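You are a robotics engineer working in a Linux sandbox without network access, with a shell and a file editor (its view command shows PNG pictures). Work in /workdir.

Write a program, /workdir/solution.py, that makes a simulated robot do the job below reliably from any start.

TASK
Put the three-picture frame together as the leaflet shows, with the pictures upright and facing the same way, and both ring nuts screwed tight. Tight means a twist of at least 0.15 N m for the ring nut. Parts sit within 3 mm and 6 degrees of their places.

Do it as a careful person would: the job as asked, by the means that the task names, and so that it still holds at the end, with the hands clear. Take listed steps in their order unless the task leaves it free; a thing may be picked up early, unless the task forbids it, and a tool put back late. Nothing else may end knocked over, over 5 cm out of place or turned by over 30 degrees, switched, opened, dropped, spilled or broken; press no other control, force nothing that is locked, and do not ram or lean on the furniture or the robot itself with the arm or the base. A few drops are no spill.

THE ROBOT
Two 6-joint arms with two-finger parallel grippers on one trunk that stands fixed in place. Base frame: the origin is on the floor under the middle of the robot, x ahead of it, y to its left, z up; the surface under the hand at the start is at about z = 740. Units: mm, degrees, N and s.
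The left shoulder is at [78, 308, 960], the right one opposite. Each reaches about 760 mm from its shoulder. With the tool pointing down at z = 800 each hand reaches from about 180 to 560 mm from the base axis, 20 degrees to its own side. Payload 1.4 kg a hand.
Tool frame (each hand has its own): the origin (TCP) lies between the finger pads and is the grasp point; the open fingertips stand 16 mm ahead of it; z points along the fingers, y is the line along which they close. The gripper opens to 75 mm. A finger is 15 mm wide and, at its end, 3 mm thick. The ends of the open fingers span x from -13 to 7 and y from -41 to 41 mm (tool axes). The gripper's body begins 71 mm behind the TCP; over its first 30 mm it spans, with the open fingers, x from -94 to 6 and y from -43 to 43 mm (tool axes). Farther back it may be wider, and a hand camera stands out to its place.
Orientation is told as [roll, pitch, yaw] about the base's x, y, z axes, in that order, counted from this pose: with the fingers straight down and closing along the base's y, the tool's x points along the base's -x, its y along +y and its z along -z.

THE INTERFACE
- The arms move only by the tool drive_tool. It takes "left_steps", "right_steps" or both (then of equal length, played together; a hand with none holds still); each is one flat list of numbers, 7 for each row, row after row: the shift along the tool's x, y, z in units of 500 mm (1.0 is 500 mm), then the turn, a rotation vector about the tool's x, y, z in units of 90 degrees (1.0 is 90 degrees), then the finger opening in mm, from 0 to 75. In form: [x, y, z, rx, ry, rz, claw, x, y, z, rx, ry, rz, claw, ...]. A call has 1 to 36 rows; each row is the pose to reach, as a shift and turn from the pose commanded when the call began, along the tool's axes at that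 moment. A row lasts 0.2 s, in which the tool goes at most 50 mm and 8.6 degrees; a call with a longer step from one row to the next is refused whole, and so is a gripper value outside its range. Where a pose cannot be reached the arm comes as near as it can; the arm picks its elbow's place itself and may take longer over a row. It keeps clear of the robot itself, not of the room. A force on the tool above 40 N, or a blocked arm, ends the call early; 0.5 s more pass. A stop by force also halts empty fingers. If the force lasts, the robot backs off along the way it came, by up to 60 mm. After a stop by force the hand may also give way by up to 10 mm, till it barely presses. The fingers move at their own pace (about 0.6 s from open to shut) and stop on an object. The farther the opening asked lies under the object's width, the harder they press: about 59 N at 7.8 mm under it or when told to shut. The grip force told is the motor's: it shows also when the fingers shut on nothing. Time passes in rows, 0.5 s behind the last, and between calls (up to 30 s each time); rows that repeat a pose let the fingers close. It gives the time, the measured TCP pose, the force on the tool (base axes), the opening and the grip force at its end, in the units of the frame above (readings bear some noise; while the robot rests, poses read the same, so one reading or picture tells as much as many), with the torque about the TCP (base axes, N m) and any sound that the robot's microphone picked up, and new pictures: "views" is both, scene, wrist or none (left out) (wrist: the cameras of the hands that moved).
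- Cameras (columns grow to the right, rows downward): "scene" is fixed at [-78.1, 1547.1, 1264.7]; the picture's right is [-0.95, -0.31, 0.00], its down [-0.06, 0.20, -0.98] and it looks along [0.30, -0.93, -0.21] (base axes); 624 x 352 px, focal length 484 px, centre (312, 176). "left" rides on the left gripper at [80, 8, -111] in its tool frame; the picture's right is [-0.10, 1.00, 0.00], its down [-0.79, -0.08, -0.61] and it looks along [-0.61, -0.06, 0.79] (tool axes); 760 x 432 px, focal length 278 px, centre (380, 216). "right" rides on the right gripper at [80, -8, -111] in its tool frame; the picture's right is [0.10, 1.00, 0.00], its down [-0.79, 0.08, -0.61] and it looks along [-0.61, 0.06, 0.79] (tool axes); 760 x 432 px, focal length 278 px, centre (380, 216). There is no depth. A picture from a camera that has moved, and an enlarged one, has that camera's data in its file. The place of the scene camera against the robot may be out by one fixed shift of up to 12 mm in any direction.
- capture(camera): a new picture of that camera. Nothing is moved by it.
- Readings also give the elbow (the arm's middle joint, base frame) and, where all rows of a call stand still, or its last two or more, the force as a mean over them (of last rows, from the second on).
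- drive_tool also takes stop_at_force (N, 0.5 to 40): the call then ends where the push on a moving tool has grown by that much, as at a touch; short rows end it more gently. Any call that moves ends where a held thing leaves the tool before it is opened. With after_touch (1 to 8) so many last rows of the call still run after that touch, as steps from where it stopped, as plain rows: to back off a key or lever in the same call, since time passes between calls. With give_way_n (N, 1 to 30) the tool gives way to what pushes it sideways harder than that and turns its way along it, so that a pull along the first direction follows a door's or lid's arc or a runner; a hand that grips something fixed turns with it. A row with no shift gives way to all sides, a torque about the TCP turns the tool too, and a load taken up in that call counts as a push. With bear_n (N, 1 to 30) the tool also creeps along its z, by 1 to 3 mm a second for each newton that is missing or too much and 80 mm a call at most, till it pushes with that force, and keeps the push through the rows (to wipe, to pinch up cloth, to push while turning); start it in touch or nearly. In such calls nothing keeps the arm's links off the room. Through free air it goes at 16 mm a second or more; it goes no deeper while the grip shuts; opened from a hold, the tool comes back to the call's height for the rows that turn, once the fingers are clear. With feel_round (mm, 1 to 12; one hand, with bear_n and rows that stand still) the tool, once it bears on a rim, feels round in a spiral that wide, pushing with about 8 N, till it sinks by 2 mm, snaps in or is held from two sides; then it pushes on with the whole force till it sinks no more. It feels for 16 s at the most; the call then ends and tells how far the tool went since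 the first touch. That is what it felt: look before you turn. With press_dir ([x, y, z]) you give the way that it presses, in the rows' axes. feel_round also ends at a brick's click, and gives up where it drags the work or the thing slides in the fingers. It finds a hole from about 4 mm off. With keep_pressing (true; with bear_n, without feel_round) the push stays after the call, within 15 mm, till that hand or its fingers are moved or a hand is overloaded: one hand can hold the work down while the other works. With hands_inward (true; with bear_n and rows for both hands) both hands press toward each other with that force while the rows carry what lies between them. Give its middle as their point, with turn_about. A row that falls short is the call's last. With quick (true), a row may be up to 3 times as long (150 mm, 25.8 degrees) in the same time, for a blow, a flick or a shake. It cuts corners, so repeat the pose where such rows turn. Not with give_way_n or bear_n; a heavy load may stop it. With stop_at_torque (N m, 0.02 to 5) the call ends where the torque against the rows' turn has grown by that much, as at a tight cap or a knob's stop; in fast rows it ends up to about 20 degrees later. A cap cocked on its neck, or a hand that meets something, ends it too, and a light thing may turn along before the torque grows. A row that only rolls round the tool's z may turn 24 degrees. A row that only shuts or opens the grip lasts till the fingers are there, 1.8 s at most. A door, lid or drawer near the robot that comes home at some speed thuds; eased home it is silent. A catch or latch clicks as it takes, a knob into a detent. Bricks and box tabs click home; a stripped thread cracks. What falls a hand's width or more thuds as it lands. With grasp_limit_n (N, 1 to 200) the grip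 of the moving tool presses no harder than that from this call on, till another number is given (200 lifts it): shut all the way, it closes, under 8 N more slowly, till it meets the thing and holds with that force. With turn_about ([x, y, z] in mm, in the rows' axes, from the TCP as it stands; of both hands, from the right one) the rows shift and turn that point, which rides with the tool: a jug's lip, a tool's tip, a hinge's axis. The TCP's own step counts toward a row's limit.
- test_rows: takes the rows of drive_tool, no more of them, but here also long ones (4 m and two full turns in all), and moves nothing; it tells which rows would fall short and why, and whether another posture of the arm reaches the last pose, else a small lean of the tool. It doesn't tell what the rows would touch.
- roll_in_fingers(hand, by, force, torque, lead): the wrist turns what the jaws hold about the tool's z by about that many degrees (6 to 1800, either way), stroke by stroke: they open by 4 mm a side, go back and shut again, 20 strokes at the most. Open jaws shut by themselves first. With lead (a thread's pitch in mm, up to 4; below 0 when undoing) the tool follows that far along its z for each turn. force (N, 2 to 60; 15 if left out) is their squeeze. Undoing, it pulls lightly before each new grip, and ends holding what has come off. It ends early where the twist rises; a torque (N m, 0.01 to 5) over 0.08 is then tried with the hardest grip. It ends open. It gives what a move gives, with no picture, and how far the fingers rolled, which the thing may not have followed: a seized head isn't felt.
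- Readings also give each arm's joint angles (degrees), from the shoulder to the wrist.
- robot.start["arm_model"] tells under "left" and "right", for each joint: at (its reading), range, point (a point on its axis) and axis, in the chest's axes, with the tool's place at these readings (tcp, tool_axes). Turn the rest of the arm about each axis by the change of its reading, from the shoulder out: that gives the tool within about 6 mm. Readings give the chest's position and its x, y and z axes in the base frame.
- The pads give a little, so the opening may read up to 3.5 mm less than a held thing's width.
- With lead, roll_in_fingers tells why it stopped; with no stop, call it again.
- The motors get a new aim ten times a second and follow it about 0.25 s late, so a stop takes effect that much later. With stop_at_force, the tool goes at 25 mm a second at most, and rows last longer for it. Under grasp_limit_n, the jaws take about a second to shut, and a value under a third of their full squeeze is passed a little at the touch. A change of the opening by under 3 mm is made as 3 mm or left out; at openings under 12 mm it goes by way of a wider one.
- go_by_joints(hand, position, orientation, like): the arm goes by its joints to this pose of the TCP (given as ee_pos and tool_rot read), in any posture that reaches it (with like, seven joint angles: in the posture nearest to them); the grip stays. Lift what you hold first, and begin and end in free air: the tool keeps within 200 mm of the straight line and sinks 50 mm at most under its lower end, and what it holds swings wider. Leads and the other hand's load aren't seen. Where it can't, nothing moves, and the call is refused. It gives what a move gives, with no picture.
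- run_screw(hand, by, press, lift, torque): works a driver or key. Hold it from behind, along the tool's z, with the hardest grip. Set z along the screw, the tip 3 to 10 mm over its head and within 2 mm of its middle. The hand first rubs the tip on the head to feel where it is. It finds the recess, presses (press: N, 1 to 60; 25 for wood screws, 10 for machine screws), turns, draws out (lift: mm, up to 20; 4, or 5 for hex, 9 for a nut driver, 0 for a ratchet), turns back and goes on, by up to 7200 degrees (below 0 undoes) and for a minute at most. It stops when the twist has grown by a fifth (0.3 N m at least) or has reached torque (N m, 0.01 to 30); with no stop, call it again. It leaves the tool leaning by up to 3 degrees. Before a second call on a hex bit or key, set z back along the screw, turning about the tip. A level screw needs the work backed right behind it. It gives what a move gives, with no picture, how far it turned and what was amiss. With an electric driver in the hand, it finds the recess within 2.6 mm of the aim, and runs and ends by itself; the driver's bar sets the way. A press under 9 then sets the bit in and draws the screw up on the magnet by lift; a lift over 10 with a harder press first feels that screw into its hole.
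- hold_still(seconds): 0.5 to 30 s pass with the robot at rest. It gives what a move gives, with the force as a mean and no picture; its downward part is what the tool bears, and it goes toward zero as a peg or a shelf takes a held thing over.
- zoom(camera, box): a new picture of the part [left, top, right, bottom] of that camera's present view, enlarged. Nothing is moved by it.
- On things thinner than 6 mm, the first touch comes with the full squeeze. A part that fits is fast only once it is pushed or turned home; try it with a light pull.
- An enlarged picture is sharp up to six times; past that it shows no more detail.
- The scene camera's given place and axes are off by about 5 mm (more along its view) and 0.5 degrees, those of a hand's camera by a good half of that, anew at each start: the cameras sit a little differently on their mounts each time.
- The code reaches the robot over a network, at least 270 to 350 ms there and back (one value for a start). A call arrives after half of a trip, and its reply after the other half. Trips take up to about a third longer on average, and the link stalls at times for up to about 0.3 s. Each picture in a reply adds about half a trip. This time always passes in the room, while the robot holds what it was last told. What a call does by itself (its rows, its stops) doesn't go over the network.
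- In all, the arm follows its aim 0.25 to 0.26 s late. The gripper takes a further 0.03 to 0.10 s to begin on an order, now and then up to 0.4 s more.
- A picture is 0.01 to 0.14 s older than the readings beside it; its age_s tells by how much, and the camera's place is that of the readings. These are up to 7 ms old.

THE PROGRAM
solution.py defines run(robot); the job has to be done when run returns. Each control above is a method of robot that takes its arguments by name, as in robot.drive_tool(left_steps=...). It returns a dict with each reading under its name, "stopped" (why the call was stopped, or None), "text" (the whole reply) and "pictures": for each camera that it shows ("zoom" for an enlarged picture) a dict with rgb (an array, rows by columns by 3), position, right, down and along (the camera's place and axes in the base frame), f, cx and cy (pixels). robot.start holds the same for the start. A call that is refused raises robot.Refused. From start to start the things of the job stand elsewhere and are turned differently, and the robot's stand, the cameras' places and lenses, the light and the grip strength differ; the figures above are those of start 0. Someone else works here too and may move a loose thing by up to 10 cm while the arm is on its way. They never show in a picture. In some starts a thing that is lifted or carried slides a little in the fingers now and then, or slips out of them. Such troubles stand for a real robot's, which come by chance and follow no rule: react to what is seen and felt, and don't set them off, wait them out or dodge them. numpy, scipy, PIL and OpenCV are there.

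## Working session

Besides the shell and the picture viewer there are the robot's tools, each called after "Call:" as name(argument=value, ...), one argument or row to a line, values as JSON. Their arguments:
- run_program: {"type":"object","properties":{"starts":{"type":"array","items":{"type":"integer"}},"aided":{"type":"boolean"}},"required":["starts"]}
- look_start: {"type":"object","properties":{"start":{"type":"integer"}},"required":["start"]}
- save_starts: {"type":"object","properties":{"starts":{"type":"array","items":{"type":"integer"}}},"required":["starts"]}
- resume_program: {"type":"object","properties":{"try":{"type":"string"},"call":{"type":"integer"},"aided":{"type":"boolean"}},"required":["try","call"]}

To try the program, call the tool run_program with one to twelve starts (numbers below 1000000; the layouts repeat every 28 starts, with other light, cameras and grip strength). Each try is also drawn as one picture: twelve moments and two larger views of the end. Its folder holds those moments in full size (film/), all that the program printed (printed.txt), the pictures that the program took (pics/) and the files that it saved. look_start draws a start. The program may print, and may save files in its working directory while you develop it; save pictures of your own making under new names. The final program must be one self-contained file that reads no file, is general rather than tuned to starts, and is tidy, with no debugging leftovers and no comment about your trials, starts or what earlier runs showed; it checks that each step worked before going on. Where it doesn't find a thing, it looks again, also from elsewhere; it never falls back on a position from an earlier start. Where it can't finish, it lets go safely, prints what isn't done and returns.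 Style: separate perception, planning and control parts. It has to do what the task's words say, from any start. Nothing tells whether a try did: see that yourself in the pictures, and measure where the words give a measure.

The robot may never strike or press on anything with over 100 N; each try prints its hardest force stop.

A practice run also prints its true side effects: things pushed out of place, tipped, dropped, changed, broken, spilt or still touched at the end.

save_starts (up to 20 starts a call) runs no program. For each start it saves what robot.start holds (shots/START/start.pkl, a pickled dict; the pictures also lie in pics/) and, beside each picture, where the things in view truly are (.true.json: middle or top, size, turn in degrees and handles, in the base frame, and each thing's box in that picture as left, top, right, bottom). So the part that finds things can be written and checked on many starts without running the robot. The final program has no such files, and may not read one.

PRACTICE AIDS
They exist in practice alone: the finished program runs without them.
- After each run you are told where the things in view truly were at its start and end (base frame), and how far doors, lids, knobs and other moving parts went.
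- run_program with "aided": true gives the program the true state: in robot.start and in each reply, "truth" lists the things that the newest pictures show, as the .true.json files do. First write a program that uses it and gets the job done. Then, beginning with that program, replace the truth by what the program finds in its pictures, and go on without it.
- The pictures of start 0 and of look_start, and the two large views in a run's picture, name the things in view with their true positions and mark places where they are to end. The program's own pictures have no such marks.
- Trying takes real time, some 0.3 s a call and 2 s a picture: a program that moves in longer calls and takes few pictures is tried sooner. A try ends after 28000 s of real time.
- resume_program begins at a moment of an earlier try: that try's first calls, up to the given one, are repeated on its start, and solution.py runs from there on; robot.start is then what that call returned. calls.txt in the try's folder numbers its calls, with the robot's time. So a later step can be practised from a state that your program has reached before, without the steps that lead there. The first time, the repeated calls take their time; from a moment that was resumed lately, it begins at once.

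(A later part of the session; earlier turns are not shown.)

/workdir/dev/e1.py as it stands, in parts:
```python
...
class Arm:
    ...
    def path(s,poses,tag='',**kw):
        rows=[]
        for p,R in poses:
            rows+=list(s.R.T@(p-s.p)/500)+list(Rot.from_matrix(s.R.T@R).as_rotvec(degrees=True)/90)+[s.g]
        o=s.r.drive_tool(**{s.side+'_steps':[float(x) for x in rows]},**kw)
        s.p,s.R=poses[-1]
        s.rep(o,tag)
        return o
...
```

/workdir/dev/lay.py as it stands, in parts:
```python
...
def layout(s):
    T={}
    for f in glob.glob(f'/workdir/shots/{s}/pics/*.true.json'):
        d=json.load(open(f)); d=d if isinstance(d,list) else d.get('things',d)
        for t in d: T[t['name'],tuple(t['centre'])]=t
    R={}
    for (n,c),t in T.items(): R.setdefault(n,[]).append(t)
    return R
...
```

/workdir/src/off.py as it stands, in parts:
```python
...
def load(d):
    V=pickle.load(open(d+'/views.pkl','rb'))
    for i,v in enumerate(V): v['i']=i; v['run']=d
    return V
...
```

```bash
cd /workdir; cat src/p90_job.py src/dev_base.py src/dev_truth.py src/dev_post.py src/off.py
```

```text
# ======================================================================================================================
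# The job
# ======================================================================================================================

class Assembly(Worker):
    """The steps of the leaflet."""

    def spots(self, rests):
        """Places on the table, in front of the holder, where a thing may be put down to take it anew."""
        return [self.foot.pose @ shift(-105, y, TABLE - RAIL_TOP) @ turn(2, yaw) @ rest
                for y in (-70, 0, 70) for yaw in range(0, 360, 45) for rest in rests]

    def set_post(self, y):
        foot, grips = self.foot, post_grips()
        seats = [foot.pose @ shift(0, y, -SOCKET_DEPTH) @ stack([np.eye(4), shift(z=20) @ turn(1, 6)]) @ turn(2, yaw) for yaw in (0, 180)]
        loose = [post for post in self.posts if post.carrier is None]
        costs = [self.planner.next_move(post, grips, seats).cost for post in loose]
        post = loose[np.argmin(np.minimum(costs, 2) + [np.linalg.norm(post.pose[:3, 3] - seats[0][0, :3, 3]) / 1000 for post in loose])]
        move = self.fetch(post, grips, seats, self.spots([np.eye(4)]))
        hand, facing = move.hand, turn(2, 0 if (inv(foot.pose) @ move.place)[0, 0] > 0 else 180)
        seat = shift(0, y, -SOCKET_DEPTH) @ facing
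        side = -np.sign(y) if abs(y) > 100 else SENSE[hand.side]
        corner = np.array([10, 9 * side, 0])
        stroke = [shift(dx, y + side * dy, height) @ pose(corner) @ turn(1, tilt) @ turn(0, -side * tilt) @ pose(-corner) @ facing
                  for dx, dy, height, tilt in ((-3, -3, 0, 6), (0, 4, -5.5, 6), (0, 3, -9, 3), (0, 1, -13, 0), (0, 0, -13, 0))]

        def look():
            self.check_hold(post, foot, also=apply(foot.pose, [(0, y - 30, 0), (0, y + 30, 0)]))

        self.carry(post, foot.pose @ shift(z=28) @ stroke[0])
        self.eyes[hand].fit(self.eyes[hand].shoot(), foot)
        for _ in range(5):
            self.peck(post, foot, stroke[0], apply(facing, [corner]), look, (1.3, 1.3), 4.5)
            self.lower(post, foot, stroke[1:], apply(facing, corner))
            self.world.jolted(hand)
            look()
            note('  seen', offset(foot.pose @ seat, post.pose))
            if offset(foot.pose @ seat, post.pose)[2] < 3.5:
                break
            self.arms[hand].glide(shift(z=22) @ hand.pose, pace=8, learn=0)
        else:
            raise Trouble("the post does not go into its socket")
        self.let_go(post, move.grip.opening, foot)
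        self.look(hand, post, foot)
        note('POST', y, offset(foot.pose @ seat, post.pose), truth_of('grooved post', post.pose[:3, 3] + (0, 0, 43)))
        self.world.put(post, seat, spread(0.25, 0.25, 0.1, 0.1, 0.1, 1.0), foot)
        self.standing[y] = post

    def sway(self, post):
        """Posts stand loosely in their sockets; one that is touched may lean."""
        upright = next(shift(0, y, -SOCKET_DEPTH) for y, other in self.standing.items() if other is post)
        self.world.put(post, upright @ turn(2, 0 if post.place[0, 0] > 0 else 180), spread(0.25, 0.25, 0.1, 2.5, 2.5, 1.0), self.foot)

    def set_card(self, card, y):
        foot, top = self.foot, 86 - SOCKET_DEPTH
        posts = [self.standing[s] for s in SOCKETS if abs(s - y) < 45]
        hand = self.fetch(card, card_grips(), [foot.pose @ shift(0, y, np.array([32, top + 20]))]).hand
        corners = np.array([(0, -35, 0), (0, 35, 0)], float)

        def look():
            self.check_hold(card, *posts, also=apply(foot.pose, [(0, y - 50, top - 25), (0, y + 50, top - 25)]))

        def in_grooves():
            for post in posts:
                self.sway(post)
            look()
            gaps = []
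            for post in posts:
                edge = apply(inv(post.pose) @ card.pose, [(0, 35 * np.sign(post.place[1, 3] - y), z) for z in (0, 70)])
                gaps.append(edge[0] + (edge[1] - edge[0]) * (86 - edge[0, 2]) / (edge[1, 2] - edge[0, 2]))
                gaps[-1][2] = edge[0, 2] - 86
            note('  grooves', *gaps, *[offset(foot.pose, p.pose @ turn(2, 0 if p.place[0, 0] > 0 else 180))[3:5] for p in posts])
            return np.all(np.abs(gaps)[:, :2] < (2.5, 7.8)) and np.max(np.array(gaps)[:, 2]) < -1.5

        self.carry(card, foot.pose @ shift(0, y, top + 28))
        shot = self.eyes[hand].shoot()
        for body in (foot, *posts):
            self.eyes[hand].fit(shot, body)
        for attempt in range(8):
            look()
            a, b = (apply(inv(foot.pose) @ post.pose, (0, 0, 86)) for post in posts)
            mouth = shift(*(a + b)[:2] / 2, top) @ turn(2, np.degrees(np.arctan2(a[0] - b[0], b[1] - a[1])))
            note('  mouth', a, b)
            self.peck(card, foot, mouth, corners, look, (0.5, 0.4), 4.5)
            if in_grooves():
                self.lower(card, foot, [shift(0, y, top - 16)])
                if in_grooves() and not AGAIN(attempt):
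                    break
            self.lower(card, foot, [shift(0, y, top + 20)], pace=8)
        else:
            raise Trouble("the picture does not go into the grooves")
        self.arms[hand].glide(foot.pose @ shift(0, y, 33) @ inv(card.place), pace=5, learn=0)
        note('card in', offset(foot.pose @ shift(0, y, 0), card.pose))
        self.let_go(card, WIDEST, foot)
        self.world.put(card, shift(0, y, 0), spread(0.6, 0.6, 3, 0.3, 0.5, 0.7), foot)
        for post in posts:
            self.sway(post)
        self.look(hand, card, foot, *posts)
        note('CARD', y, offset(foot.pose @ shift(0, y, 0), card.pose), *[offset(foot.pose, p.pose @ turn(2, 0 if p.place[0, 0] > 0 else 180))[3:5] for p in posts])

    def set_head(self):
        foot, head = self.foot, self.head
        move = self.fetch(head, head_grips(), [foot.pose @ shift(z=np.array([70, 120])) @ turn(2, yaw) for yaw in (0, 180)])
        hand, facing = move.hand, turn(2, 0 if (inv(foot.pose) @ move.place)[0, 0] > 0 else 180)
        watcher, holes = self.other(hand), np.array([(0, -ROD, 0), (0, ROD, 0)])
        eye = self.eyes[watcher]

        def look():
            for points in (np.r_[apply(head.pose, head.kind.balls[:, :3]), apply(foot.pose, holes)], *apply(foot.pose, holes[:, None] + [(0, 0, 55), (0, 0, 125)])):
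                shot = eye.shoot(points, 15)
                for body in (foot, head):
                    eye.fit(shot, body)

        def heights():
            self.world.jolted(hand)
            look()
            note('  ends', *(apply(inv(foot.pose) @ head.pose @ facing, holes) - holes))
            return apply(inv(foot.pose) @ head.pose, holes)[:, 2]

        self.carry(head, foot.pose @ shift(z=ROD_TOP + 25) @ facing)
        self.check_hold(head, foot)
        for wanted in ((0.6, 0.8, -0.7), (1, 0.25, -0.35)):
            self.go(watcher, self.planner.viewpoint(watcher, apply(foot.pose, (0, -30 * SENSE[watcher.side], 70)), 270, np.array(wanted) * (1, SENSE[watcher.side], 1)))
            look()
        for _ in range(6):
            self.peck(head, foot, shift(z=ROD_TOP) @ facing, holes, look, (0.9, 0.7), 9)
            if heights().max() < ROD_TOP - 4:
                break
            self.lower(head, foot, [shift(z=ROD_TOP + 20) @ facing], pace=8)
        else:
            raise Trouble("the head rail does not go onto the rods")
        for dx, dy in ((0, 0), (-2, 0), (2, 0), (0, 3), (0, -3), (-2, 3), (-2, -3), (2, 3), (2, -3)):
            self.lower(head, foot, [shift(dx, dy, z) @ facing for z in (82, 65)])
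            if heights().max() < 72.5:
                break
        else:
            raise Trouble("the head rail does not go onto the posts")
        self.let_go(head, move.grip.opening, foot)
        heights()
        self.park(watcher)

    def stand_up(self, nut):
        """Stands a lying nut on the table. The hand cannot turn quite far enough, but the nut rights itself."""
        tilted = [shift(7.2) @ turn(1, 17) @ shift(-7.2)]
        move = self.fetch(nut, lying_nut_grips(), self.spots(tilted), self.spots([LYING]))
        self.put_down(nut, move.place, move.grip.opening)
        yaw = np.degrees(np.arctan2(-nut.pose[0, 1], nut.pose[1, 1]))
        self.world.put(nut, shift(*nut.pose[:2, 3], TABLE) @ turn(2, yaw), spread(4, 4, 1, 1, 1, 15))
        note('stood', self.look(move.hand, nut, margin=20), nut.pose[:3, 3], truth_of('ring nut', nut.pose[:3, 3]))

    def best_swing(self, axis):
        """The hand, the lean and the yaws, clockwise, of the longest easy stroke about an upright axis."""
        yaws, options = np.arange(180.0, -181, -5), []
        for hand, lean in itertools.product(self.hands, (5, 10, 15, 20, 25, 30)):
            q = hand.joints_for(shift(z=np.array([10.0, -12]))[:, None] @ pose(axis) @ turn(2, yaws) @ turning_grip(0, lean).tool)
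            easy = yaws[strain(q).max(0) < 0.4]
            for run in np.split(easy, np.flatnonzero(np.diff(easy) < -5) + 1):
                options.append((min(len(run) * 5, 185) - 2.5 * lean, hand, lean, run[max(0, len(run) - 37) // 2:][:37]))
        return max((o for o in options if len(o[3]) > 8), key=lambda option: option[0])[1:]


import pickle, traceback, time
np.set_printoptions(precision=2, suppress=True, linewidth=200)
VIEWS = []; NOTES = []
def note(*a):
    NOTES.append(' '.join(str(x) for x in a))
_fit = Eye.fit
def fit_logged(self, shot, body, shape=None, *a, **k):
    seen, _, doubt = self.world.expect(body, self.hand); bl = self.world.blockers(self.hand, body); t0 = time.process_time()
    f = _fit(self, shot, body, shape, *a, **k)
    name = 'fingers' if isinstance(body, Hand) else body.kind.name
    if not hasattr(shot, 'jpg'): shot.jpg = cv2.imencode('.jpg', shot.rgb[..., ::-1], [1, 97, cv2.IMWRITE_JPEG_SAMPLING_FACTOR, cv2.IMWRITE_JPEG_SAMPLING_FACTOR_444])[1]
    VIEWS.append(dict(jpg=shot.jpg, f=shot.f, cx=shot.centre[0] + .5, cy=shot.centre[1] + .5, name=name, side=self.hand.side, expected=seen, doubt=doubt, blockers=bl,
                      seen=f.seen, support=f.support, found=f.found, opening=self.hand.opening, camera=self.hand.camera, reading=self.hand.reading.copy(), call=CALLS[0]))
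    note('  v%d' % (len(VIEWS) - 1), self.hand.side[0], name, 'z%.1f' % (shot.f / 278), 'sup %.2f' % f.support, f.pieces, '' if f.found else 'LOST', offset(seen, f.seen), 'sd', np.sqrt(np.diag(doubt)).round(1), '%.1fs' % (time.process_time() - t0))
    return f
Eye.fit = fit_logged
CALLS = [0]; TRUTH = {}
_call = Link.call
def call_logged(self, control, **k):
    CALLS[0] += 1
    r = _call(self, control, **k)
    if r.get('truth'): TRUTH['last'] = r['truth']
    if r.get('stopped'): note('STOP', CALLS[0], r['stopped'][:110])
    return r
Link.call = call_logged
def dump():
    pickle.dump(VIEWS, open('views.pkl', 'wb')); open('notes.txt', 'w').write('\n'.join(NOTES) + '\n')
def truths(robot):
    T = {}
    for t in robot.start['truth']: T.setdefault(t['name'], []).append(t)
    return T
def true_pose(t, kind, sign=1):
    return pose(t['centre']) @ turn(2, t['yaw'] + 90) @ turn(1, sign * t['tilt']) @ pose(-kind.middle)
LOG = []
_send = Arm.send
def send_logged(self, poses, jaws=None, **options):
    r = _send(self, poses, jaws, **options); s = self.side
    LOG.append(dict(call=CALLS[0], side=s, cmd=self.commanded.copy(), q=self.hand.reading.copy(), F=r[s + '_force'], M=r[s + '_moment'], w=r[s + '_grip_width'], g=r[s + '_gripper_force'], t=r['time']))
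    return r
Arm.send = send_logged
_dump = dump
def dump():
    _dump(); pickle.dump(LOG, open('log.pkl', 'wb'))
np.set_printoptions(formatter={'float_kind': lambda x: '%.2f' % x})
def note(*a): NOTES.append(' '.join('%.2f' % x if isinstance(x, float) else str(x) for x in a))
def truth_survey(w):
    seen = {}
    for h in w.hands: w.arms[h].synchronise(); w.park(h); w.calibrate(h)
    for h in w.hands:
        for x, y in ((450, 260), (520, 60)):
            w.go(h, w.planner.viewpoint(h, np.array([x, -SENSE[h.side] * y, 750.]), 400, room=150)); w.eyes[h].shoot()
            for t in TRUTH['last']: seen[t['name'], tuple(t['centre'])] = t
        w.park(h)
    W = w.world; w.posts, w.nuts, w.cards = [], [], {}
    for (n, c), t in seen.items():
        if n == 'foot rail': w.foot = W.add(FOOT, shift(c[0], c[1], RAIL_TOP), spread(2, 2, .3, .1, .1, .5))
        flat = spread(2, 2, .3, .3, .3, 3)
        if n == 'grooved post': w.posts.append(W.add(POST, true_pose(t, POST), flat)); W.add(COLLAR, np.eye(4), 1e-4 * np.eye(6), w.posts[-1])
        if n.endswith('picture'): w.cards[n.split()[1]] = o = W.add(CARD, true_pose(t, CARD), flat); W.add(STAND, np.eye(4), 1e-4 * np.eye(6), o)
        if n == 'head rail': w.head = W.add(HEAD, true_pose(t, HEAD) @ turn(2, 0), flat)
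        if n == 'ring nut': w.nuts.append(W.add(NUT, true_pose(t, NUT, -1) @ turn(2, 180), spread([2] * 3, [4] * 3)))
        if n.endswith('tray'): W.add(TRAY, shift(c[0], c[1], TABLE) @ turn(2, t['yaw'] + 90), np.eye(6))
        if n == 'picture frame leaflet': W.add(Kind('leaflet', None, [((-70, -215, 0), (70, 215, 270))]), shift(c[0], c[1], TABLE) @ turn(2, t['yaw'] + 90), np.eye(6))
def truth_of(name, near):
    c = [t for t in TRUTH['last'] if t['name'] == name]
    t = min(c, key=lambda t: np.linalg.norm(np.array(t['centre']) - near)) if c else None
    return t and (t['centre'], t['yaw'], t['tilt'])
import copy
class _P(pickle.Pickler):
    def persistent_id(self, o):
        if isinstance(o, Kind): return ('kind', o.name, o.bounds)
        if o is ROBOT[0]: return ('robot',)
        if isinstance(o, type) and globals().get(o.__name__) is o: return ('class', o.__name__)
class _U(pickle.Unpickler):
    def persistent_load(self, p):
        if p[0] == 'robot': return ROBOT[0]
        if p[0] == 'class': return globals()[p[1]]
        return next((k for k in globals().values() if isinstance(k, Kind) and k.name == p[1]), None) or Kind(p[1], None, p[2])
ROBOT = [None]
def checkpoint(w, name):
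    ROBOT[0] = w.link.robot; note('CHECKPOINT', name, 'call', CALLS[0])
    with open(name + '.pkl', 'wb') as f: _P(f).dump((w, CALLS[0]))
def restore(robot, blob):
    import io, base64, zlib
    ROBOT[0] = robot; w, CALLS[0] = _U(io.BytesIO(zlib.decompress(base64.b64decode(blob)))).load(); return w
def AGAIN(attempt): return attempt < 1
def nut_test(w):
    foot, W = w.foot, w.world
    nut = min(w.nuts, key=lambda n: tilt_of(n.pose) + n.pose[0, 3] / 10)
    if tilt_of(nut.pose) > 45: w.stand_up(nut)
    hand, lean, yaws = w.best_swing(apply(foot.pose, (0, ROD, 92))); note('swing', hand.side, lean, yaws[0], yaws[-1]); arm = w.arms[hand]
    tool = turning_grip(0, lean).tool
    w.fetch(nut, [turning_grip(a, lean) for a in (0, 90, 180, 270)], [foot.pose @ shift(0, ROD, 100) @ turn(2, a) for a in range(0, 360, 45)], w.spots([np.eye(4)]), hand)
    facing = turn(2, yaws[0]) @ tool @ nut.place; facing = turn(2, np.degrees(np.arctan2(facing[1, 0], facing[0, 0])))
    mouth = shift(0, ROD, ROD_TOP) @ facing
    def look(): w.check_hold(nut, foot, also=apply(foot.pose, [(0, ROD, 40)]))
    w.carry(nut, foot.pose @ shift(z=28) @ mouth); w.eyes[hand].fit(w.eyes[hand].shoot(), foot)
    w.peck(nut, foot, mouth, np.zeros((1, 3)), look, (0.6, 0.6), 7)
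    def tell(what, r):
        s = hand.side; p = inv(foot.pose) @ hand.pose @ inv(tool)
        note(what, 'c%d' % CALLS[0], p[:3, 3] - (0, ROD, ROD_TOP), 'yaw %.0f' % np.degrees(np.arctan2(p[1, 0], p[0, 0])), 'F', np.array(r[s + '_force']), 'M', np.array(r[s + '_moment']), 'w', hand.opening, r.get('sound') or '')
    def see():
        W.loosen(nut, spread([1] * 3, 2, 2, 8)); ok = w.look(hand, nut, foot, also=apply(foot.pose, [(0, ROD, 70)])); p = inv(foot.pose) @ nut.pose
        note('  nut', ok, p[:3, 3] - (0, ROD, ROD_TOP), 'tilt %.1f yaw %.0f' % (tilt_of(p), np.degrees(np.arctan2(p[1, 0], p[0, 0]))), truth_of('ring nut', nut.pose[:3, 3])); return p[2, 3]
    checkpoint(w, 'onrod'); z = see()
    for k in range(7):
        hold = nut.place if k == 0 else inv(tool)
        base = facing @ turn(2, -yaws[0]) if k == 0 else np.eye(4)
        for part in np.array_split(yaws, 3):
            tell('turn', arm.follow(hand.joints_for(foot.pose @ shift(0, ROD, z - (4 if k == 0 else 2)) @ base @ turn(2, part) @ inv(hold)), learn=0))
        z = see(); W.hand_over(nut, foot); arm.set_jaws(44); z = see()
        tell('back', arm.follow(hand.joints_for(foot.pose @ shift(0, ROD, z) @ turn(2, yaws[::-1]) @ tool))); z = see()
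        tell('grip', arm.set_jaws(0, 2)); W.hand_over(nut, hand)
    arm.set_jaws(44); arm.glide(hand.pose @ shift(z=-40))
def run(robot):
  try:
    w = Assembly(robot); W, P = w.world, w.planner; truth_survey(w); foot = w.foot; w.standing = {}
    for h in w.hands:
        for k in range(2):
            w.go(h, P.viewpoint(h, foot.pose[:3, 3] - (0, 60 * SENSE[h.side], 0), 260, np.array([.5, -(k * .6 - .7) * SENSE[h.side], -1]))); w.eyes[h].fit(w.eyes[h].shoot(), foot)
        w.park(h)
    if foot.pose[1, 3] > -100: return nut_test(w)
    for y in (-40.55, -121.6, 40.55, 121.6): w.set_post(y)
    checkpoint(w, 'posts')
    for n, y in (('elephant', 0), ('flower', 81.1), ('fish', -81.1)): w.set_card(w.cards[n], y)
    w.park(w.right); checkpoint(w, 'cards'); w.set_head(); checkpoint(w, 'head')
  except Exception: traceback.print_exc()
  finally: dump()
import sys,pickle,glob
exec(''.join(open(f).read() for f in sorted(glob.glob('/workdir/src/p[0-9]*.py'))))
np.set_printoptions(precision=2,suppress=True,linewidth=200)
def load(d):
    V=pickle.load(open(d+'/views.pkl','rb'))
    for i,v in enumerate(V): v['i']=i; v['run']=d
    return V
def shot_of(v): return Shot(dict(rgb=cv2.imdecode(v['jpg'],1)[...,::-1],f=v['f'],cx=v['cx'],cy=v['cy']))
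def shape_of(v):
    if v['name']=='fingers': return finger_shape(v['opening'])
    return next(k for k in globals().values() if isinstance(k,Kind) and k.name==v['name']).shape
def draw(shot,shape,seen,bl,img=None,col=(0,255,0)):
    if img is None: img=np.ascontiguousarray(shot.rgb).copy()
    for e in shot.project(apply(seen,visible_pieces(shape,seen,shot,bl,8)[0])):
        cv2.line(img,tuple(np.rint(e[0]*16).astype(int)),tuple(np.rint(e.mean(0)*16).astype(int)),col,1,cv2.LINE_AA,4)
    return img
def tile(ims,cols,name='view/a.png',scale=1):
    h=max(i.shape[0] for i in ims); w=max(i.shape[1] for i in ims)
    m=np.zeros((h*((len(ims)+cols-1)//cols),w*cols,3),np.uint8)
    for k,i in enumerate(ims): m[k//cols*h:k//cols*h+i.shape[0],k%cols*w:k%cols*w+i.shape[1]]=i
    cv2.imwrite(name,cv2.resize(m,None,fx=scale,fy=scale,interpolation=cv2.INTER_AREA)[...,::-1])
def picture(V,i,expected=False,plain=False):
    v=V[i]; sh=shot_of(v); img=np.ascontiguousarray(sh.rgb).copy()
    for u in V:
        if u['call']==v['call'] and not plain:
            if expected: draw(sh,shape_of(u),u['expected'],u['blockers'],img,(255,0,255))
            draw(sh,shape_of(u),u['seen'],u['blockers'],img,(0,255,0) if u['found'] else (255,0,0))
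    img=np.ascontiguousarray(img[::-1,::-1]); cv2.putText(img,'v%d'%i,(4,18),0,.6,(255,0,255),2); return img
def bundle(make,G,free,views,rounds=3,give=1.0,tight=0.3):
    G=dict(G); nf=len(free)
    for it in range(rounds):
        H=np.zeros((nf,nf)); b=np.zeros(nf); tot=[]; sup=[]
        for v in views:
            sh=make(G,v); shs=[make({**G,k:G[k]+1e-3},v) for k in free]
            shot=v.setdefault('shot',None) or shot_of(v); v['shot']=shot; S=v.get('spread',np.eye(6)*25)
            f=refine(sh,v['seen'],shot,v['blockers'],S,v.get('prior',v['seen']),(give,0.5)); v['seen']=seen=f.seen; sup.append(f.support); v['support']=f.support
            pc,ti=visible_pieces(sh,seen,shot,v['blockers'])
            if len(pc)<8: continue
            ends=shot.project(apply(seen,pc)); n=outward(ends); per=shot.f/apply(seen,pc.mean(1))[:,2]
            wh,st=edge_candidates(shot,ends,ti,int(np.clip(2*np.median(per),3,30))); noise=np.hypot(.35,.08*per)
            w=st*np.exp(-.5*(wh/((5 if it<rounds-2 else 3)*noise[:,None]))**2); k=w.argmax(1); i=np.arange(len(k)); r=wh[i,k]; w=w[i,k]/noise**2
            J=np.zeros((len(r),nf+6)); J[:,-6:]=pixel_jacobian(shot,seen,pc.mean(1),n)
            for j,s2 in enumerate(shs):
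                p2,_=visible_pieces(s2,seen,shot,v['blockers'])
                if len(p2)==len(pc): J[:,j]=np.clip(((shot.project(apply(seen,p2)).mean(1)-ends.mean(1))*n).sum(1)/1e-3,-30,30)
            tot.append(np.sqrt((w*r*r/per**2).sum()/w.sum()))
            A=J.T@(w[:,None]*J); c=J.T@(w*r); Si=np.linalg.inv(S); K=np.linalg.inv(A[-6:,-6:]+Si); c6=c[-6:]+Si@offset(seen,v.get('prior',seen))
            H+=A[:-6,:-6]-A[:-6,-6:]@K@A[-6:,:-6]; b+=c[:-6]-A[:-6,-6:]@K@c6
        H+=np.eye(nf)*tight; x=np.linalg.solve(H,b); sd=np.sqrt(np.diag(np.linalg.inv(H)))
        for j,k in enumerate(free): G[k]+=x[j]
        if it in(0,rounds-1): print('rms mm %.3f sup %.3f'%(np.mean(tot),np.mean(sup)),' '.join('%s=%.2f(%.2f)'%(k,G[k],sd[j]) for j,k in enumerate(free)))
    return G
if __name__=='__main__' and sys.argv[0].endswith('off.py'):
    a=sys.argv[1:]; flags=[x for x in a if x[0]=='-']; a=[x for x in a if x[0]!='-']; V=load(a[0]); ids=[int(x) for x in a[1:]]
    tile([picture(V,i,'-e' in flags,'-p' in flags) for i in ids],1 if len(ids)==1 else 2 if len(ids)<=4 else 3,scale=1 if len(ids)==1 else 0.9 if len(ids)<=4 else 0.62)
```

```bash
cd /workdir; W=190 ./nt 020_start11 | grep -v 'trim' | head -80; cat runs/020_start11/printed.txt | head -20
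```

```text
== 020_start11
swing left 15 50.00 -95.00
move ring nut 0.62 left lean 15 24.00 [514.62 111.16 877.00] True
  near [1.05 -2.57 0.12 0.09 0.16 -0.19]
take ring nut left miss [-1.47 -0.61 -0.81 0.03 -0.11 -0.54] width 22.90
  aim 0 seen [-1.89 0.27] h 8.0 [-0.38 -0.56 0.02]
  aim 1      [-0.04 2.01] h 2.2 [-0.93 -0.75 0.27]
  aim 2      [-0.83 1.63] h 3.8 [-0.59 -0.61 0.14]
  aim 3      [1.85 -0.30] h 8.6 [0.55 -0.35 0.11]
  aim 4      [1.63 -1.27] h 6.8 [0.53 -0.35 -0.05]
  aim 5      [3.11 -1.63] h 12.0 [1.28 -0.12 0.00]
  aim 6      [0.32 0.43] h 4.6 [0.13 -0.48 0.12]
  aim 6 seen [0.39 0.09] h 4.4 [0.11 -0.53 0.01]
  PECK c53 [3.19 -1.05 -1.96]
CHECKPOINT onrod call 53
  nut True [3.17 -1.07 -1.93] tilt 0.6 yaw -131 ([518.0, 109.0, 892.0], -40.0, 1)
turn c55 [7.16 -0.36 -0.09] yaw 5 F [8.00 -3.50 2.40] M [0.06 0.08 0.14] w 22.90 
turn c56 [7.12 -5.34 0.24] yaw -45 F [-0.50 -1.40 0.10] M [0.01 0.00 0.08] w 22.90 
turn c57 [3.41 -5.53 -0.56] yaw -95 F [-6.90 1.80 -1.70] M [0.00 -0.04 0.06] w 22.90 
  nut True [2.86 -4.07 -1.53] tilt 0.8 yaw 85 ([518.0, 108.0, 892.0], 175.0, 1)
  nut False [2.66 -4.90 -2.49] tilt 0.9 yaw 85 ([580.0, 67.0, 747.0], 34.0, 102)
back c61 [3.12 -2.87 2.23] yaw 49 F [-4.30 3.60 -0.60] M [-0.04 0.01 -0.06] w 43.90 
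  nut False [2.67 -4.90 -2.45] tilt 0.9 yaw 85 ([581.0, 67.0, 746.0], 34.0, 102)
grip c63 [3.44 -3.29 2.06] yaw 50 F [-5.70 2.80 -1.10] M [-0.03 -0.02 -0.04] w 0.00 
turn c64 [1.22 -1.57 -3.63] yaw 5 F [8.70 -5.00 1.80] M [0.07 0.04 -0.02] w 0.00 
turn c65 [3.28 -2.29 0.52] yaw -45 F [0.80 -1.10 -0.60] M [0.03 -0.01 0.08] w 0.00 
turn c66 [2.87 -2.07 -2.47] yaw -95 F [-2.10 -0.10 -1.30] M [0.01 -0.06 0.06] w 0.00 
  nut False [2.27 -0.43 -7.22] tilt 1.0 yaw -60 ([581.0, 67.0, 746.0], 34.0, 102)
  nut False [1.98 -1.55 -7.67] tilt 0.9 yaw -60 ([581.0, 67.0, 746.0], 34.0, 102)
back c70 [2.95 -2.09 -5.44] yaw 50 F [-6.10 4.10 -1.70] M [-0.06 -0.03 -0.04] w 44.30 
  nut False [1.98 -1.55 -7.67] tilt 0.9 yaw -60 ([581.0, 67.0, 746.0], 34.0, 102)
grip c72 [2.04 -1.57 -7.57] yaw 50 F [1.50 -0.40 0.40] M [0.00 0.04 -0.06] w 0.00 
turn c73 [0.02 -1.42 -9.54] yaw 5 F [2.40 -0.90 0.50] M [0.02 0.02 0.08] w 0.00 
turn c74 [2.09 -2.26 -5.14] yaw -45 F [-6.50 2.20 -1.70] M [-0.02 -0.05 0.07] w 0.00 
turn c75 [2.08 -2.08 -6.75] yaw -95 F [0.30 -1.70 0.30] M [0.04 -0.03 0.08] w 0.00 
  nut False [2.34 -2.10 -7.16] tilt 1.3 yaw 155 ([581.0, 67.0, 746.0], 34.0, 102)
  nut False [2.24 -2.97 -7.42] tilt 1.3 yaw 155 ([581.0, 67.0, 746.0], 34.0, 102)
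back c79 [1.38 -2.12 -4.83] yaw 50 F [-6.90 3.10 -2.10] M [-0.03 0.01 -0.09] w 44.10 
  nut False [2.24 -2.97 -7.42] tilt 1.3 yaw 155 ([581.0, 67.0, 746.0], 34.0, 102)
grip c81 [2.27 -2.40 -5.15] yaw 50 F [1.70 -0.60 1.70] M [-0.01 0.08 -0.03] w 0.00 
turn c82 [0.25 -1.51 -9.59] yaw 5 F [7.00 -3.00 2.00] M [0.07 0.03 0.07] w 0.00 
turn c83 [-0.03 -1.01 -8.63] yaw -45 F [-4.00 0.80 -0.90] M [-0.02 -0.04 0.07] w 0.00 
turn c84 [0.93 -0.89 -7.66] yaw -95 F [-9.80 3.50 -2.10] M [0.02 -0.04 0.06] w 0.00 
  nut False [0.71 -0.80 -9.87] tilt 0.8 yaw 10 ([581.0, 67.0, 746.0], 34.0, 102)
  nut False [0.55 -1.12 -10.10] tilt 0.9 yaw 10 ([581.0, 67.0, 746.0], 34.0, 102)
back c88 [1.53 -1.24 -7.61] yaw 50 F [1.20 1.10 1.20] M [-0.04 0.06 -0.04] w 44.30 
  nut False [0.55 -1.12 -10.10] tilt 0.9 yaw 10 ([581.0, 67.0, 746.0], 34.0, 102)
grip c90 [0.53 -0.98 -7.39] yaw 50 F [-5.90 3.50 -2.30] M [-0.07 -0.03 -0.01] w 0.00 
turn c91 [1.21 -3.12 -10.41] yaw 5 F [0.10 -1.60 0.60] M [0.06 0.05 0.07] w 0.00 
turn c92 [-0.89 -2.85 -10.40] yaw -45 F [-7.30 2.40 -2.10] M [-0.01 -0.09 0.04] w 0.00 
turn c93 [0.18 -0.99 -10.74] yaw -95 F [-1.40 -0.20 -0.70] M [0.00 0.03 0.06] w 0.00 
  nut False [0.13 -1.07 -13.32] tilt 1.1 yaw -135 ([581.0, 67.0, 746.0], 34.0, 102)
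  nut False [-0.04 -1.14 -13.43] tilt 1.1 yaw -135 ([581.0, 67.0, 746.0], 34.0, 102)
back c97 [0.71 -0.98 -12.84] yaw 50 F [-6.10 3.00 -1.60] M [-0.01 -0.03 -0.04] w 44.30 
  nut False [-0.04 -1.14 -13.43] tilt 1.1 yaw -135 ([581.0, 67.0, 746.0], 34.0, 102)
grip c99 [0.69 -0.79 -12.77] yaw 50 F [-5.70 4.00 0.10] M [-0.07 -0.05 -0.04] w 3.60 
turn c100 [-0.83 0.20 -12.94] yaw 6 F [6.00 -2.90 1.90] M [-0.02 0.06 0.15] w 3.40 
turn c101 [-0.67 -0.26 -14.26] yaw -44 F [-7.10 1.90 0.20] M [-0.03 -0.07 0.11] w 3.60 
turn c102 [0.17 -1.06 -13.57] yaw -95 F [-5.40 0.90 -0.60] M [0.04 -0.03 0.11] w 3.40 
  nut False [0.42 -0.22 -13.80] tilt 0.9 yaw 80 ([581.0, 67.0, 746.0], 34.0, 102)
  nut False [0.33 0.12 -13.52] tilt 0.9 yaw 80 ([581.0, 67.0, 746.0], 34.0, 102)
back c106 [-0.33 0.94 -13.82] yaw 50 F [-3.60 2.40 0.60] M [-0.04 0.02 -0.07] w 43.50 
  nut False [0.33 0.12 -13.52] tilt 0.9 yaw 80 ([581.0, 67.0, 746.0], 34.0, 102)
grip c108 [0.25 0.78 -14.02] yaw 50 F [-1.60 1.20 1.00] M [-0.10 0.01 -0.05] w 3.40 
turn c109 [-0.34 -0.39 -14.38] yaw 6 F [0.90 -1.10 0.80] M [0.07 0.00 0.15] w 3.40 
turn c110 [-0.22 -0.34 -15.43] yaw -45 F [-4.70 2.40 -0.70] M [-0.02 -0.04 0.11] w 3.60 
turn c111 [-0.10 -1.18 -14.92] yaw -95 F [-9.20 2.80 -0.20] M [0.00 -0.05 0.08] w 3.40 
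  nut False [-0.49 -0.91 -14.09] tilt 0.8 yaw -64 ([581.0, 67.0, 746.0], 34.0, 102)
  nut False [-0.52 -1.23 -14.33] tilt 0.8 yaw -64 ([581.0, 67.0, 746.0], 34.0, 102)
back c115 [-0.68 -1.09 -14.05] yaw 50 F [-6.70 3.60 -1.40] M [-0.04 -0.05 -0.07] w 43.50 
  nut False [-0.52 -1.23 -14.33] tilt 0.8 yaw -64 ([581.0, 67.0, 746.0], 34.0, 102)
grip c117 [0.14 -1.49 -13.90] yaw 50 F [2.40 -0.30 1.90] M [-0.03 0.04 -0.05] w 3.60 
  v16 l foot rail z3.2 sup 0.97 7 LOST [-0.07    v21 l ring nut z3.1 sup 0.15 70 LOST [-0.47    v23 l ring nut z3.2 sup 0.08 62 LOST [-2.16    v25 l ring nut z3.2 sup 0.28 23 LOST [-1.01    v27 l ring nut z3.3 sup 0.20 62 LOST [-1.11    v28 l foot rail z3.1 sup 0.96 6 LOST [-0.75    v29 l ring nut z3.1 sup 0.20 58 LOST [4.05 -   v31 l ring nut z3.1 sup 0.22 32 LOST [-3.21    v33 l ring nut z3.1 sup 0.29 58 LOST [-0.12    v34 l foot rail z3.2 sup 0.96 6 LOST [-0.70    v35 l ring nut z3.2 sup 0.28 56 LOST [6.62 6   v37 l ring nut z3.2 sup 0.37 41 LOST [-4.76    v39 l ring nut z3.2 sup 0.25 56 LOST [7.67 3   v40 l foot rail z3.4 sup 0.96 4 LOST [-0.53    v41 l ring nut z3.4 sup 0.43 48 LOST [-8.09    v43 l ring nut z3.4 sup 0.35 22 LOST [0.31 -   v45 l ring nut z3.4 sup 0.41 52 LOST [-3.31    v46 l foot rail z3.7 sup 0.95 4 LOST [-1.02    v47 l ring nut z3.7 sup 0.49 48 LOST [8.85 -   v49 l ring nut z3.6 sup 0.34 32 LOST [0.66 6   v51 l ring nut z3.6 sup 0.35 57 LOST [5.15 5   v52 l foot rail z3.4 sup 0.96 4 LOST [-0.92    v53 l ring nut z3.4 sup 0.47 52 LOST [-3.99    v55 l ring nut z3.4 sup 0.20 19 LOST [0.41 5   v57 l ring nut z3.4 sup 0.49 44 LOST [-3.70    v58 l foot rail z3.3 sup 0.96 4 LOST [-1.18    v59 l ring nut z3.3 sup 0.54 43 LOST [3.39 -
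```

View /workdir/start0/pics/000_left.png

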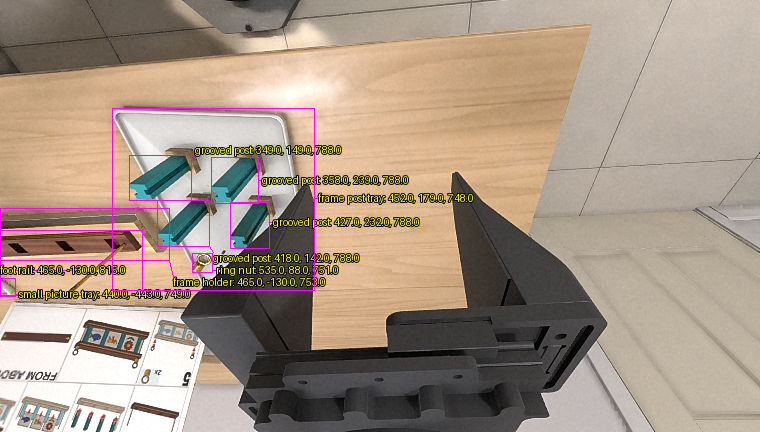

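```bash
cd /workdir; grep -n '^  v' runs/020_start11/notes.txt | sed -n 8,24p | cut -c1-170; python3 src/off.py -p runs/020_start11 15 17 19 21; grep trim runs/020_start11/notes.txt
```

```text
8:  v7 r foot rail z1.0 sup 0.99 65  [0.24 -0.28 1.00 0.10 -0.07 0.16] sd [1.50 2.20 2.00 0.60 0.60 0.30] 0.4s
11:  v8 l ring nut z4.1 sup 0.89 44  [1.99 -5.01 -4.36 -0.37 -0.09 0.25] sd [3.50 3.60 3.10 4.00 4.00 4.00] 0.5s
12:  v9 l ring nut z4.3 sup 0.92 70  [0.35 -0.69 -0.66 -0.04 0.01 -0.03] sd [0.90 0.90 0.90 0.40 0.40 0.80] 0.4s
15:  v10 l ring nut z3.7 sup 0.90 63  [1.65 0.08 0.01 0.23 0.12 -0.68] sd [3.90 2.30 2.10 5.00 8.00 5.00] 0.4s
16:  v11 l foot rail z1.0 sup 0.98 30  [1.74 -0.16 -0.21 0.26 -0.04 0.06] sd [2.60 1.90 1.90 0.50 0.50 0.30] 0.3s
17:  v12 l foot rail z2.5 sup 0.97 19  [0.61 0.04 0.22 -0.01 -0.28 0.02] sd [0.90 0.60 1.50 0.30 0.30 0.30] 0.0s
18:  v13 l ring nut z2.5 sup 0.92 56  [-0.04 0.02 -0.03 -0.00 0.10 -0.17] sd [0.50 0.10 0.50 0.30 0.70 0.80] 0.0s
32:  v14 l foot rail z2.6 sup 0.97 19  [0.36 0.46 -0.11 0.07 -0.14 0.09] sd [0.90 0.70 1.40 0.30 0.30 0.30] 0.0s
33:  v15 l ring nut z2.6 sup 0.92 56  [-0.04 -0.01 -0.01 0.00 -0.02 -0.20] sd [0.50 0.10 0.40 0.20 0.70 0.70] 0.0s
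37:  v16 l foot rail z3.2 sup 0.97 7 LOST [-0.07 -0.07 0.01 0.02 -0.11 0.00] sd [0.80 0.50 1.40 0.30 0.30 0.30] 0.0s
38:  v17 l ring nut z3.2 sup 0.90 63  [0.03 -0.00 0.03 -0.02 -0.05 0.02] sd [1.00 1.00 1.00 2.00 2.00 8.00] 0.3s
43:  v18 l foot rail z3.2 sup 0.89 34  [0.49 2.58 0.08 0.15 -0.27 -0.31] sd [1.40 1.40 1.50 0.40 0.40 0.30] 0.3s
44:  v19 l ring nut z3.2 sup 0.83 63  [0.04 0.13 0.07 0.46 0.15 0.13] sd [1.10 1.00 1.10 2.00 2.10 8.00] 0.3s
46:  v20 l foot rail z3.1 sup 0.92 55  [0.45 1.73 1.47 0.18 0.05 0.02] sd [0.20 0.80 0.60 0.20 0.20 0.10] 0.0s
47:  v21 l ring nut z3.1 sup 0.15 70 LOST [-0.47 -0.05 0.97 1.28 3.26 -10.08] sd [1.10 1.00 1.10 2.00 2.10 8.10] 0.4s
50:  v22 l foot rail z3.2 sup 0.97 8  [-0.92 0.28 0.29 -0.13 -0.13 -0.00] sd [1.40 1.20 1.50 0.30 0.30 0.30] 0.2s
51:  v23 l ring nut z3.2 sup 0.08 62 LOST [-2.16 1.50 -1.27 2.15 4.68 15.05] sd [1.80 1.60 1.90 2.90 2.90 11.40] 0.3s
      trim [-0.06 0.29 -0.52 0.00 0.00 0.00] [-0.22 0.57 0.28 -0.04 -0.02 -0.04]
      trim [0.22 -0.59 -0.24 0.00 0.00 0.00] [-0.13 -0.15 1.23 -0.63 0.03 -0.04]
      trim [0.14 -0.31 -0.39 0.00 0.00 0.00] [-0.09 -0.09 0.03 -0.39 -0.09 0.04]
      trim [0.05 -0.20 0.51 0.00 0.00 0.00] [0.06 0.13 0.04 -0.46 -0.00 -0.04]
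      trim [-0.06 -0.46 0.56 0.00 0.00 0.00] [0.03 0.10 -1.08 0.09 0.00 0.03]
      trim [-0.03 0.00 0.96 0.00 0.00 0.00] [-0.06 0.18 0.38 -0.31 -0.00 0.02]
```

View /workdir/view/a.png

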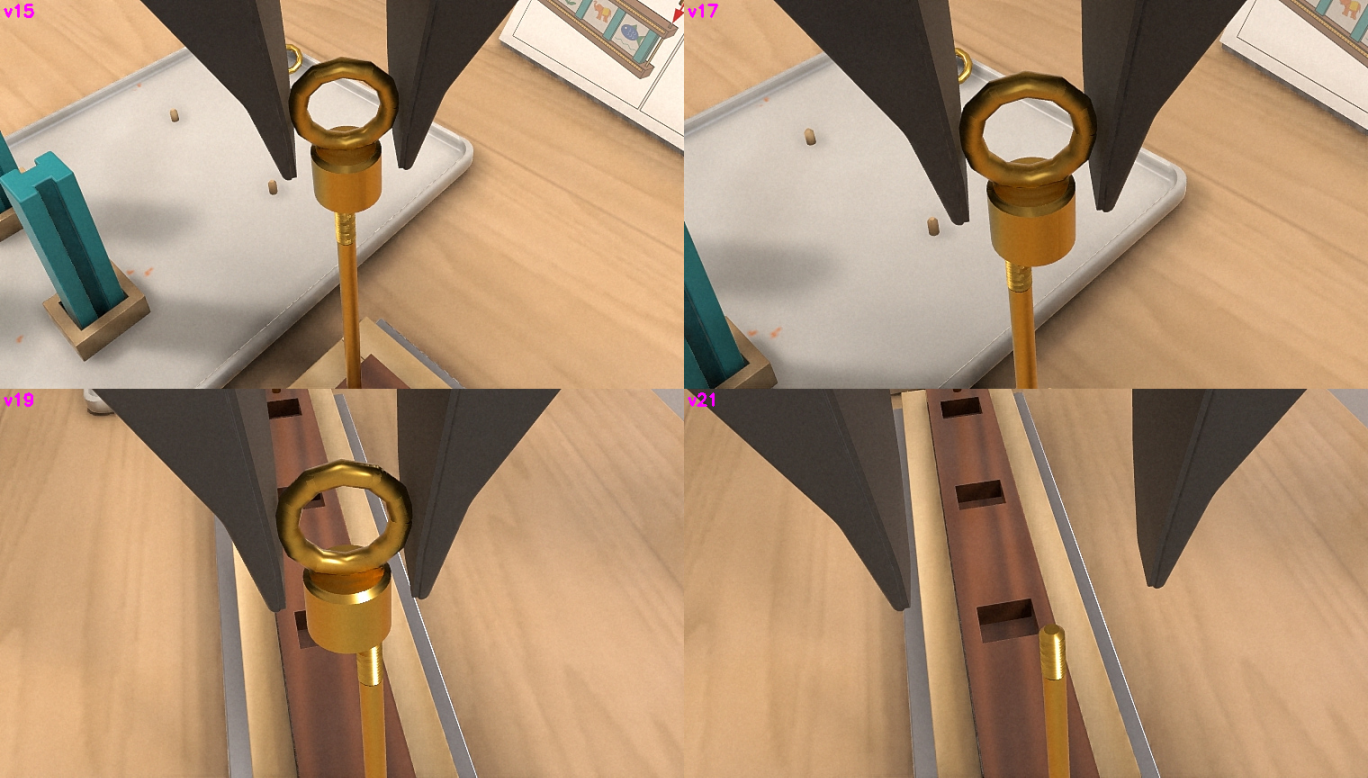

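```bash
cd /workdir; cat dev/lay.py; cat dev/nutplan.py; python3 - <<'E'
import sys; sys.path.insert(0,'dev')
from lay import layout
for s in range(20):
    L=layout(s)
    print(s, [(t['centre'][:2]) for t in L['foot rail']], [(t['centre'],t['yaw'],t['tilt']) for t in L.get('ring nut',[])])
E
```

```text
import json,glob,numpy as np
def layout(s):
    T={}
    for f in glob.glob(f'/workdir/shots/{s}/pics/*.true.json'):
        d=json.load(open(f)); d=d if isinstance(d,list) else d.get('things',d)
        for t in d: T[t['name'],tuple(t['centre'])]=t
    R={}
    for (n,c),t in T.items(): R.setdefault(n,[]).append(t)
    return R
if __name__=='__main__':
    for s in range(20):
        R=layout(s); f=lambda n:' '.join('%d,%d,%d/%d/%d'%(*t['centre'],t['yaw'],t.get('tilt',0)) for t in R.get(n,[]))
        print(s,'foot',f('foot rail'),'| tray',f('frame post tray'),'| nuts',f('ring nut'),'| head',f('head rail'))
import sys,time; sys.path.insert(0,'/workdir'); sys.path.insert(0,'/workdir/dev')
from solution import *; from lay import layout
for s in range(0,20):
    R=layout(s); w=Assembly.__new__(Assembly); W=w.world=Map(); w.planner=Planner(W); w.hands=tuple(W.hands.values())
    for h in w.hands: h.reading=joints_for(h.side, shift(260, -430 * SENSE[h.side], 1000) @ FINGERS_DOWN)
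    t=R['frame post tray'][0]; c=t['centre']; W.add(TRAY, shift(c[0], c[1], TABLE) @ turn(2, t['yaw'] + 90), np.eye(6))
    f=R['foot rail'][0]['centre'] if 'foot rail' in R else (415+50*round((c[0]-400)/50),-130+50*round((c[1]-185)/55))
    w.foot=W.add(FOOT,shift(f[0],f[1],RAIL_TOP),np.eye(6)); out=[]
    for t in R['ring nut']:
        if t['tilt']<45: continue
        n=W.add(NUT,true_pose(t,NUT,-1)@turn(2,180),np.eye(6)); t0=time.time()
        tilted = [shift(7.7) @ turn(1, 17) @ shift(-7.7)]
        G=lying_nut_grips(); m=w.planner.next_move(n,G,w.spots(tilted),w.spots([LYING]))
        out.append('%s cost %.2f %s w%.0f g%d final %s'%(t['centre'][:2],m.cost,m.hand.side[0],m.grip.width,[g is m.grip for g in G].index(True),m.final))
    print(s,f[:2],*out)
0 [[465.0, -130.0]] [([597.0, 177.0, 751.0], -161.0, 105), ([535.0, 88.0, 751.0], -138.0, 105)]
1 [[465.0, -80.0]] [([551.0, 104.0, 746.0], 113.0, 105), ([606.0, 214.0, 753.0], 155.0, 92)]
2 [[415.0, -130.0]] [([493.0, 162.0, 751.0], -165.0, 105), ([527.0, 235.0, 751.0], 62.0, 105)]Traceback (most recent call last):
  File "<stdin>", line 5, in <module>
KeyError: 'foot rail'
```

```bash
cd /workdir; W=190 ./nt 020_start13 | head -30; cat runs/020_start13/printed.txt | tail -8; ls runs/020_start13 runs/020_start13/film; python3 -c "
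import json;d=json.load(open('shots/0/pics/000_scene.true.json')) if __import__('os').path.exists('shots/0/pics/000_scene.true.json') else None;print(str(d)[:600])"; ls shots/0 shots/0/pics
```

```text
== 020_start13
move ring nut 1.35 left lean 137 24.00 [360.04 -9.75 751.14] False
  near [1.62 0.80 0.06 0.22 -0.15 -0.04]
take ring nut left miss [0.93 -2.71 0.73 0.65 -0.27 -0.33] width 20.30

  File "solution.py", line 1446, in stand_up
    move = self.fetch(nut, lying_nut_grips(), self.spots(tilted), self.spots([LYING]))
  File "solution.py", line 1251, in fetch
    self.take(move.hand, thing, move.grip)
    ~~~~~~~~~^^^^^^^^^^^^^^^^^^^^^^^^^^^^^
  File "solution.py", line 1208, in take
    raise Trouble(f"the {thing.kind.name} is not in the fingers")
<run_path>.Trouble: the ring nut is not in the fingers
runs/020_start13:
calls.txt
film
film.png
log.pkl
notes.txt
pics
printed.txt
solution.py
views.pkl

runs/020_start13/film:
00_0s.png
01_7s.png
02_12s.png
03_20s.png
04_28s.png
05_34s.png
06_43s.png
07_52s.png
08_60s.png
09_69s.png
10_76s.png
11_80s.png
{'time_s': 0.0, 'things': [{'name': 'grooved post', 'centre': [358.0, 239.0, 788.0], 'size': [18.0, 20.0, 86.0], 'yaw': -96.0, 'tilt': 0, 'foot_top_z': [745.0, 831.0], 'box': [304, 223, 313, 249]}, {'name': 'grooved post', 'centre': [349.0, 149.0, 788.0], 'size': [18.0, 20.0, 86.0], 'yaw': -96.0, 'tilt': 0, 'foot_top_z': [745.0, 831.0], 'box': [316, 215, 324, 239]}, {'name': 'grooved post', 'centre': [427.0, 232.0, 788.0], 'size': [18.0, 20.0, 86.0], 'yaw': -96.0, 'tilt': 0, 'foot_top_z': [745.0, 831.0], 'box': [283, 220, 292, 246]}, {'name': 'grooved post', 'centre': [418.0, 142.0, 788.0], 's
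shots/0:
pics
start.pkl

shots/0/pics:
000_left.json
000_left.png
000_left.true.json
000_right.json
000_right.png
000_right.true.json
000_scene.json
000_scene.png
000_scene.true.json
```

```bash
cd /workdir; python3 dev/lay.py | cut -c1-170; nproc; free -g | head -2
```

```text
0 foot 465,-130,815/-90/0 | tray 452,179,748/-96/0 | nuts 597,177,751/-161/105 535,88,751/-138/105 | head 442,-381,753/-2/0
1 foot 465,-80,815/-90/0 | tray 457,258,748/-94/0 | nuts 551,104,746/113/105 606,214,753/155/92 | head 437,-356,753/5/0
2 foot 415,-130,815/-90/0 | tray 400,183,748/-92/0 | nuts 493,162,751/-165/105 527,235,751/62/105 | head 396,-397,753/6/0
3 foot  | tray 396,278,748/-75/0 | nuts 554,254,754/110/88 528,298,751/-66/105 | head 381,-351,753/-2/0
4 foot 515,-130,815/-90/0 | tray 473,179,748/-94/0 | nuts 589,131,751/-65/105 572,195,751/-30/105 | head 478,-401,753/-4/0
5 foot  | tray 439,279,748/-96/0 | nuts 540,260,751/-100/105 590,292,754/64/88 | head 449,-287,753/-2/0
6 foot  | tray 470,340,748/-90/0 | nuts 561,299,751/177/105 592,347,751/8/105 | head 526,-251,753/0/0
7 foot  | tray 500,190,748/-90/0 | nuts 570,240,763/-90/0 664,75,746/-66/102 | head 511,-402,753/0/0
8 foot 465,-80,815/-90/0 | tray 422,243,748/-92/0 | nuts 518,157,751/-115/105 651,279,746/24/105 | head 424,-333,753/-2/0
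9 foot 415,-30,815/-90/0 | tray 419,332,748/-93/0 | nuts 551,329,751/168/105 576,135,746/167/105 | head 380,-290,753/4/0
10 foot 465,20,815/-90/0 | tray 452,353,748/-89/0 | nuts 562,218,746/-179/105 539,367,751/-123/105 | head 434,-250,753/3/0
11 foot  | tray 505,271,748/-89/0 | nuts 653,322,752/19/98 576,233,763/-89/0 | head 470,-294,753/6/0
12 foot  | tray 489,237,748/-93/0 | nuts 622,204,751/82/105 637,62,746/117/105 | head 493,-378,753/0/0
13 foot 465,-80,815/-90/0 | tray 451,216,748/-88/0 | nuts 527,153,751/-43/105 537,216,751/41/105 | head 429,-328,753/0/0
14 foot 465,20,815/-90/0 | tray 442,361,748/-94/0 | nuts 514,356,751/161/105 633,201,746/7/105 | head 440,-244,753/4/0
15 foot  | tray 406,336,748/-92/0 | nuts 556,331,752/172/100 522,264,751/-16/105 | head 392,-259,753/7/0
16 foot  | tray 434,198,748/-99/0 | nuts 636,195,746/2/105 519,127,751/-53/105 | head 437,-410,753/5/0
17 foot 465,-30,815/-90/0 | tray 484,340,748/-88/0 | nuts 586,319,751/-14/105 572,265,751/77/105 | head 448,-297,753/3/0
18 foot 465,-80,815/-90/0 | tray 426,226,748/-94/0 | nuts 531,192,751/-121/105 560,275,751/39/105 | head 437,-344,753/3/0
19 foot  | tray 391,411,748/-98/0 | nuts 509,369,751/108/105 473,418,751/118/105 | head 404,-201,753/-4/0
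2
               total        used        free      shared  buff/cache   available
Mem:               3           0           3           0           0           3
```

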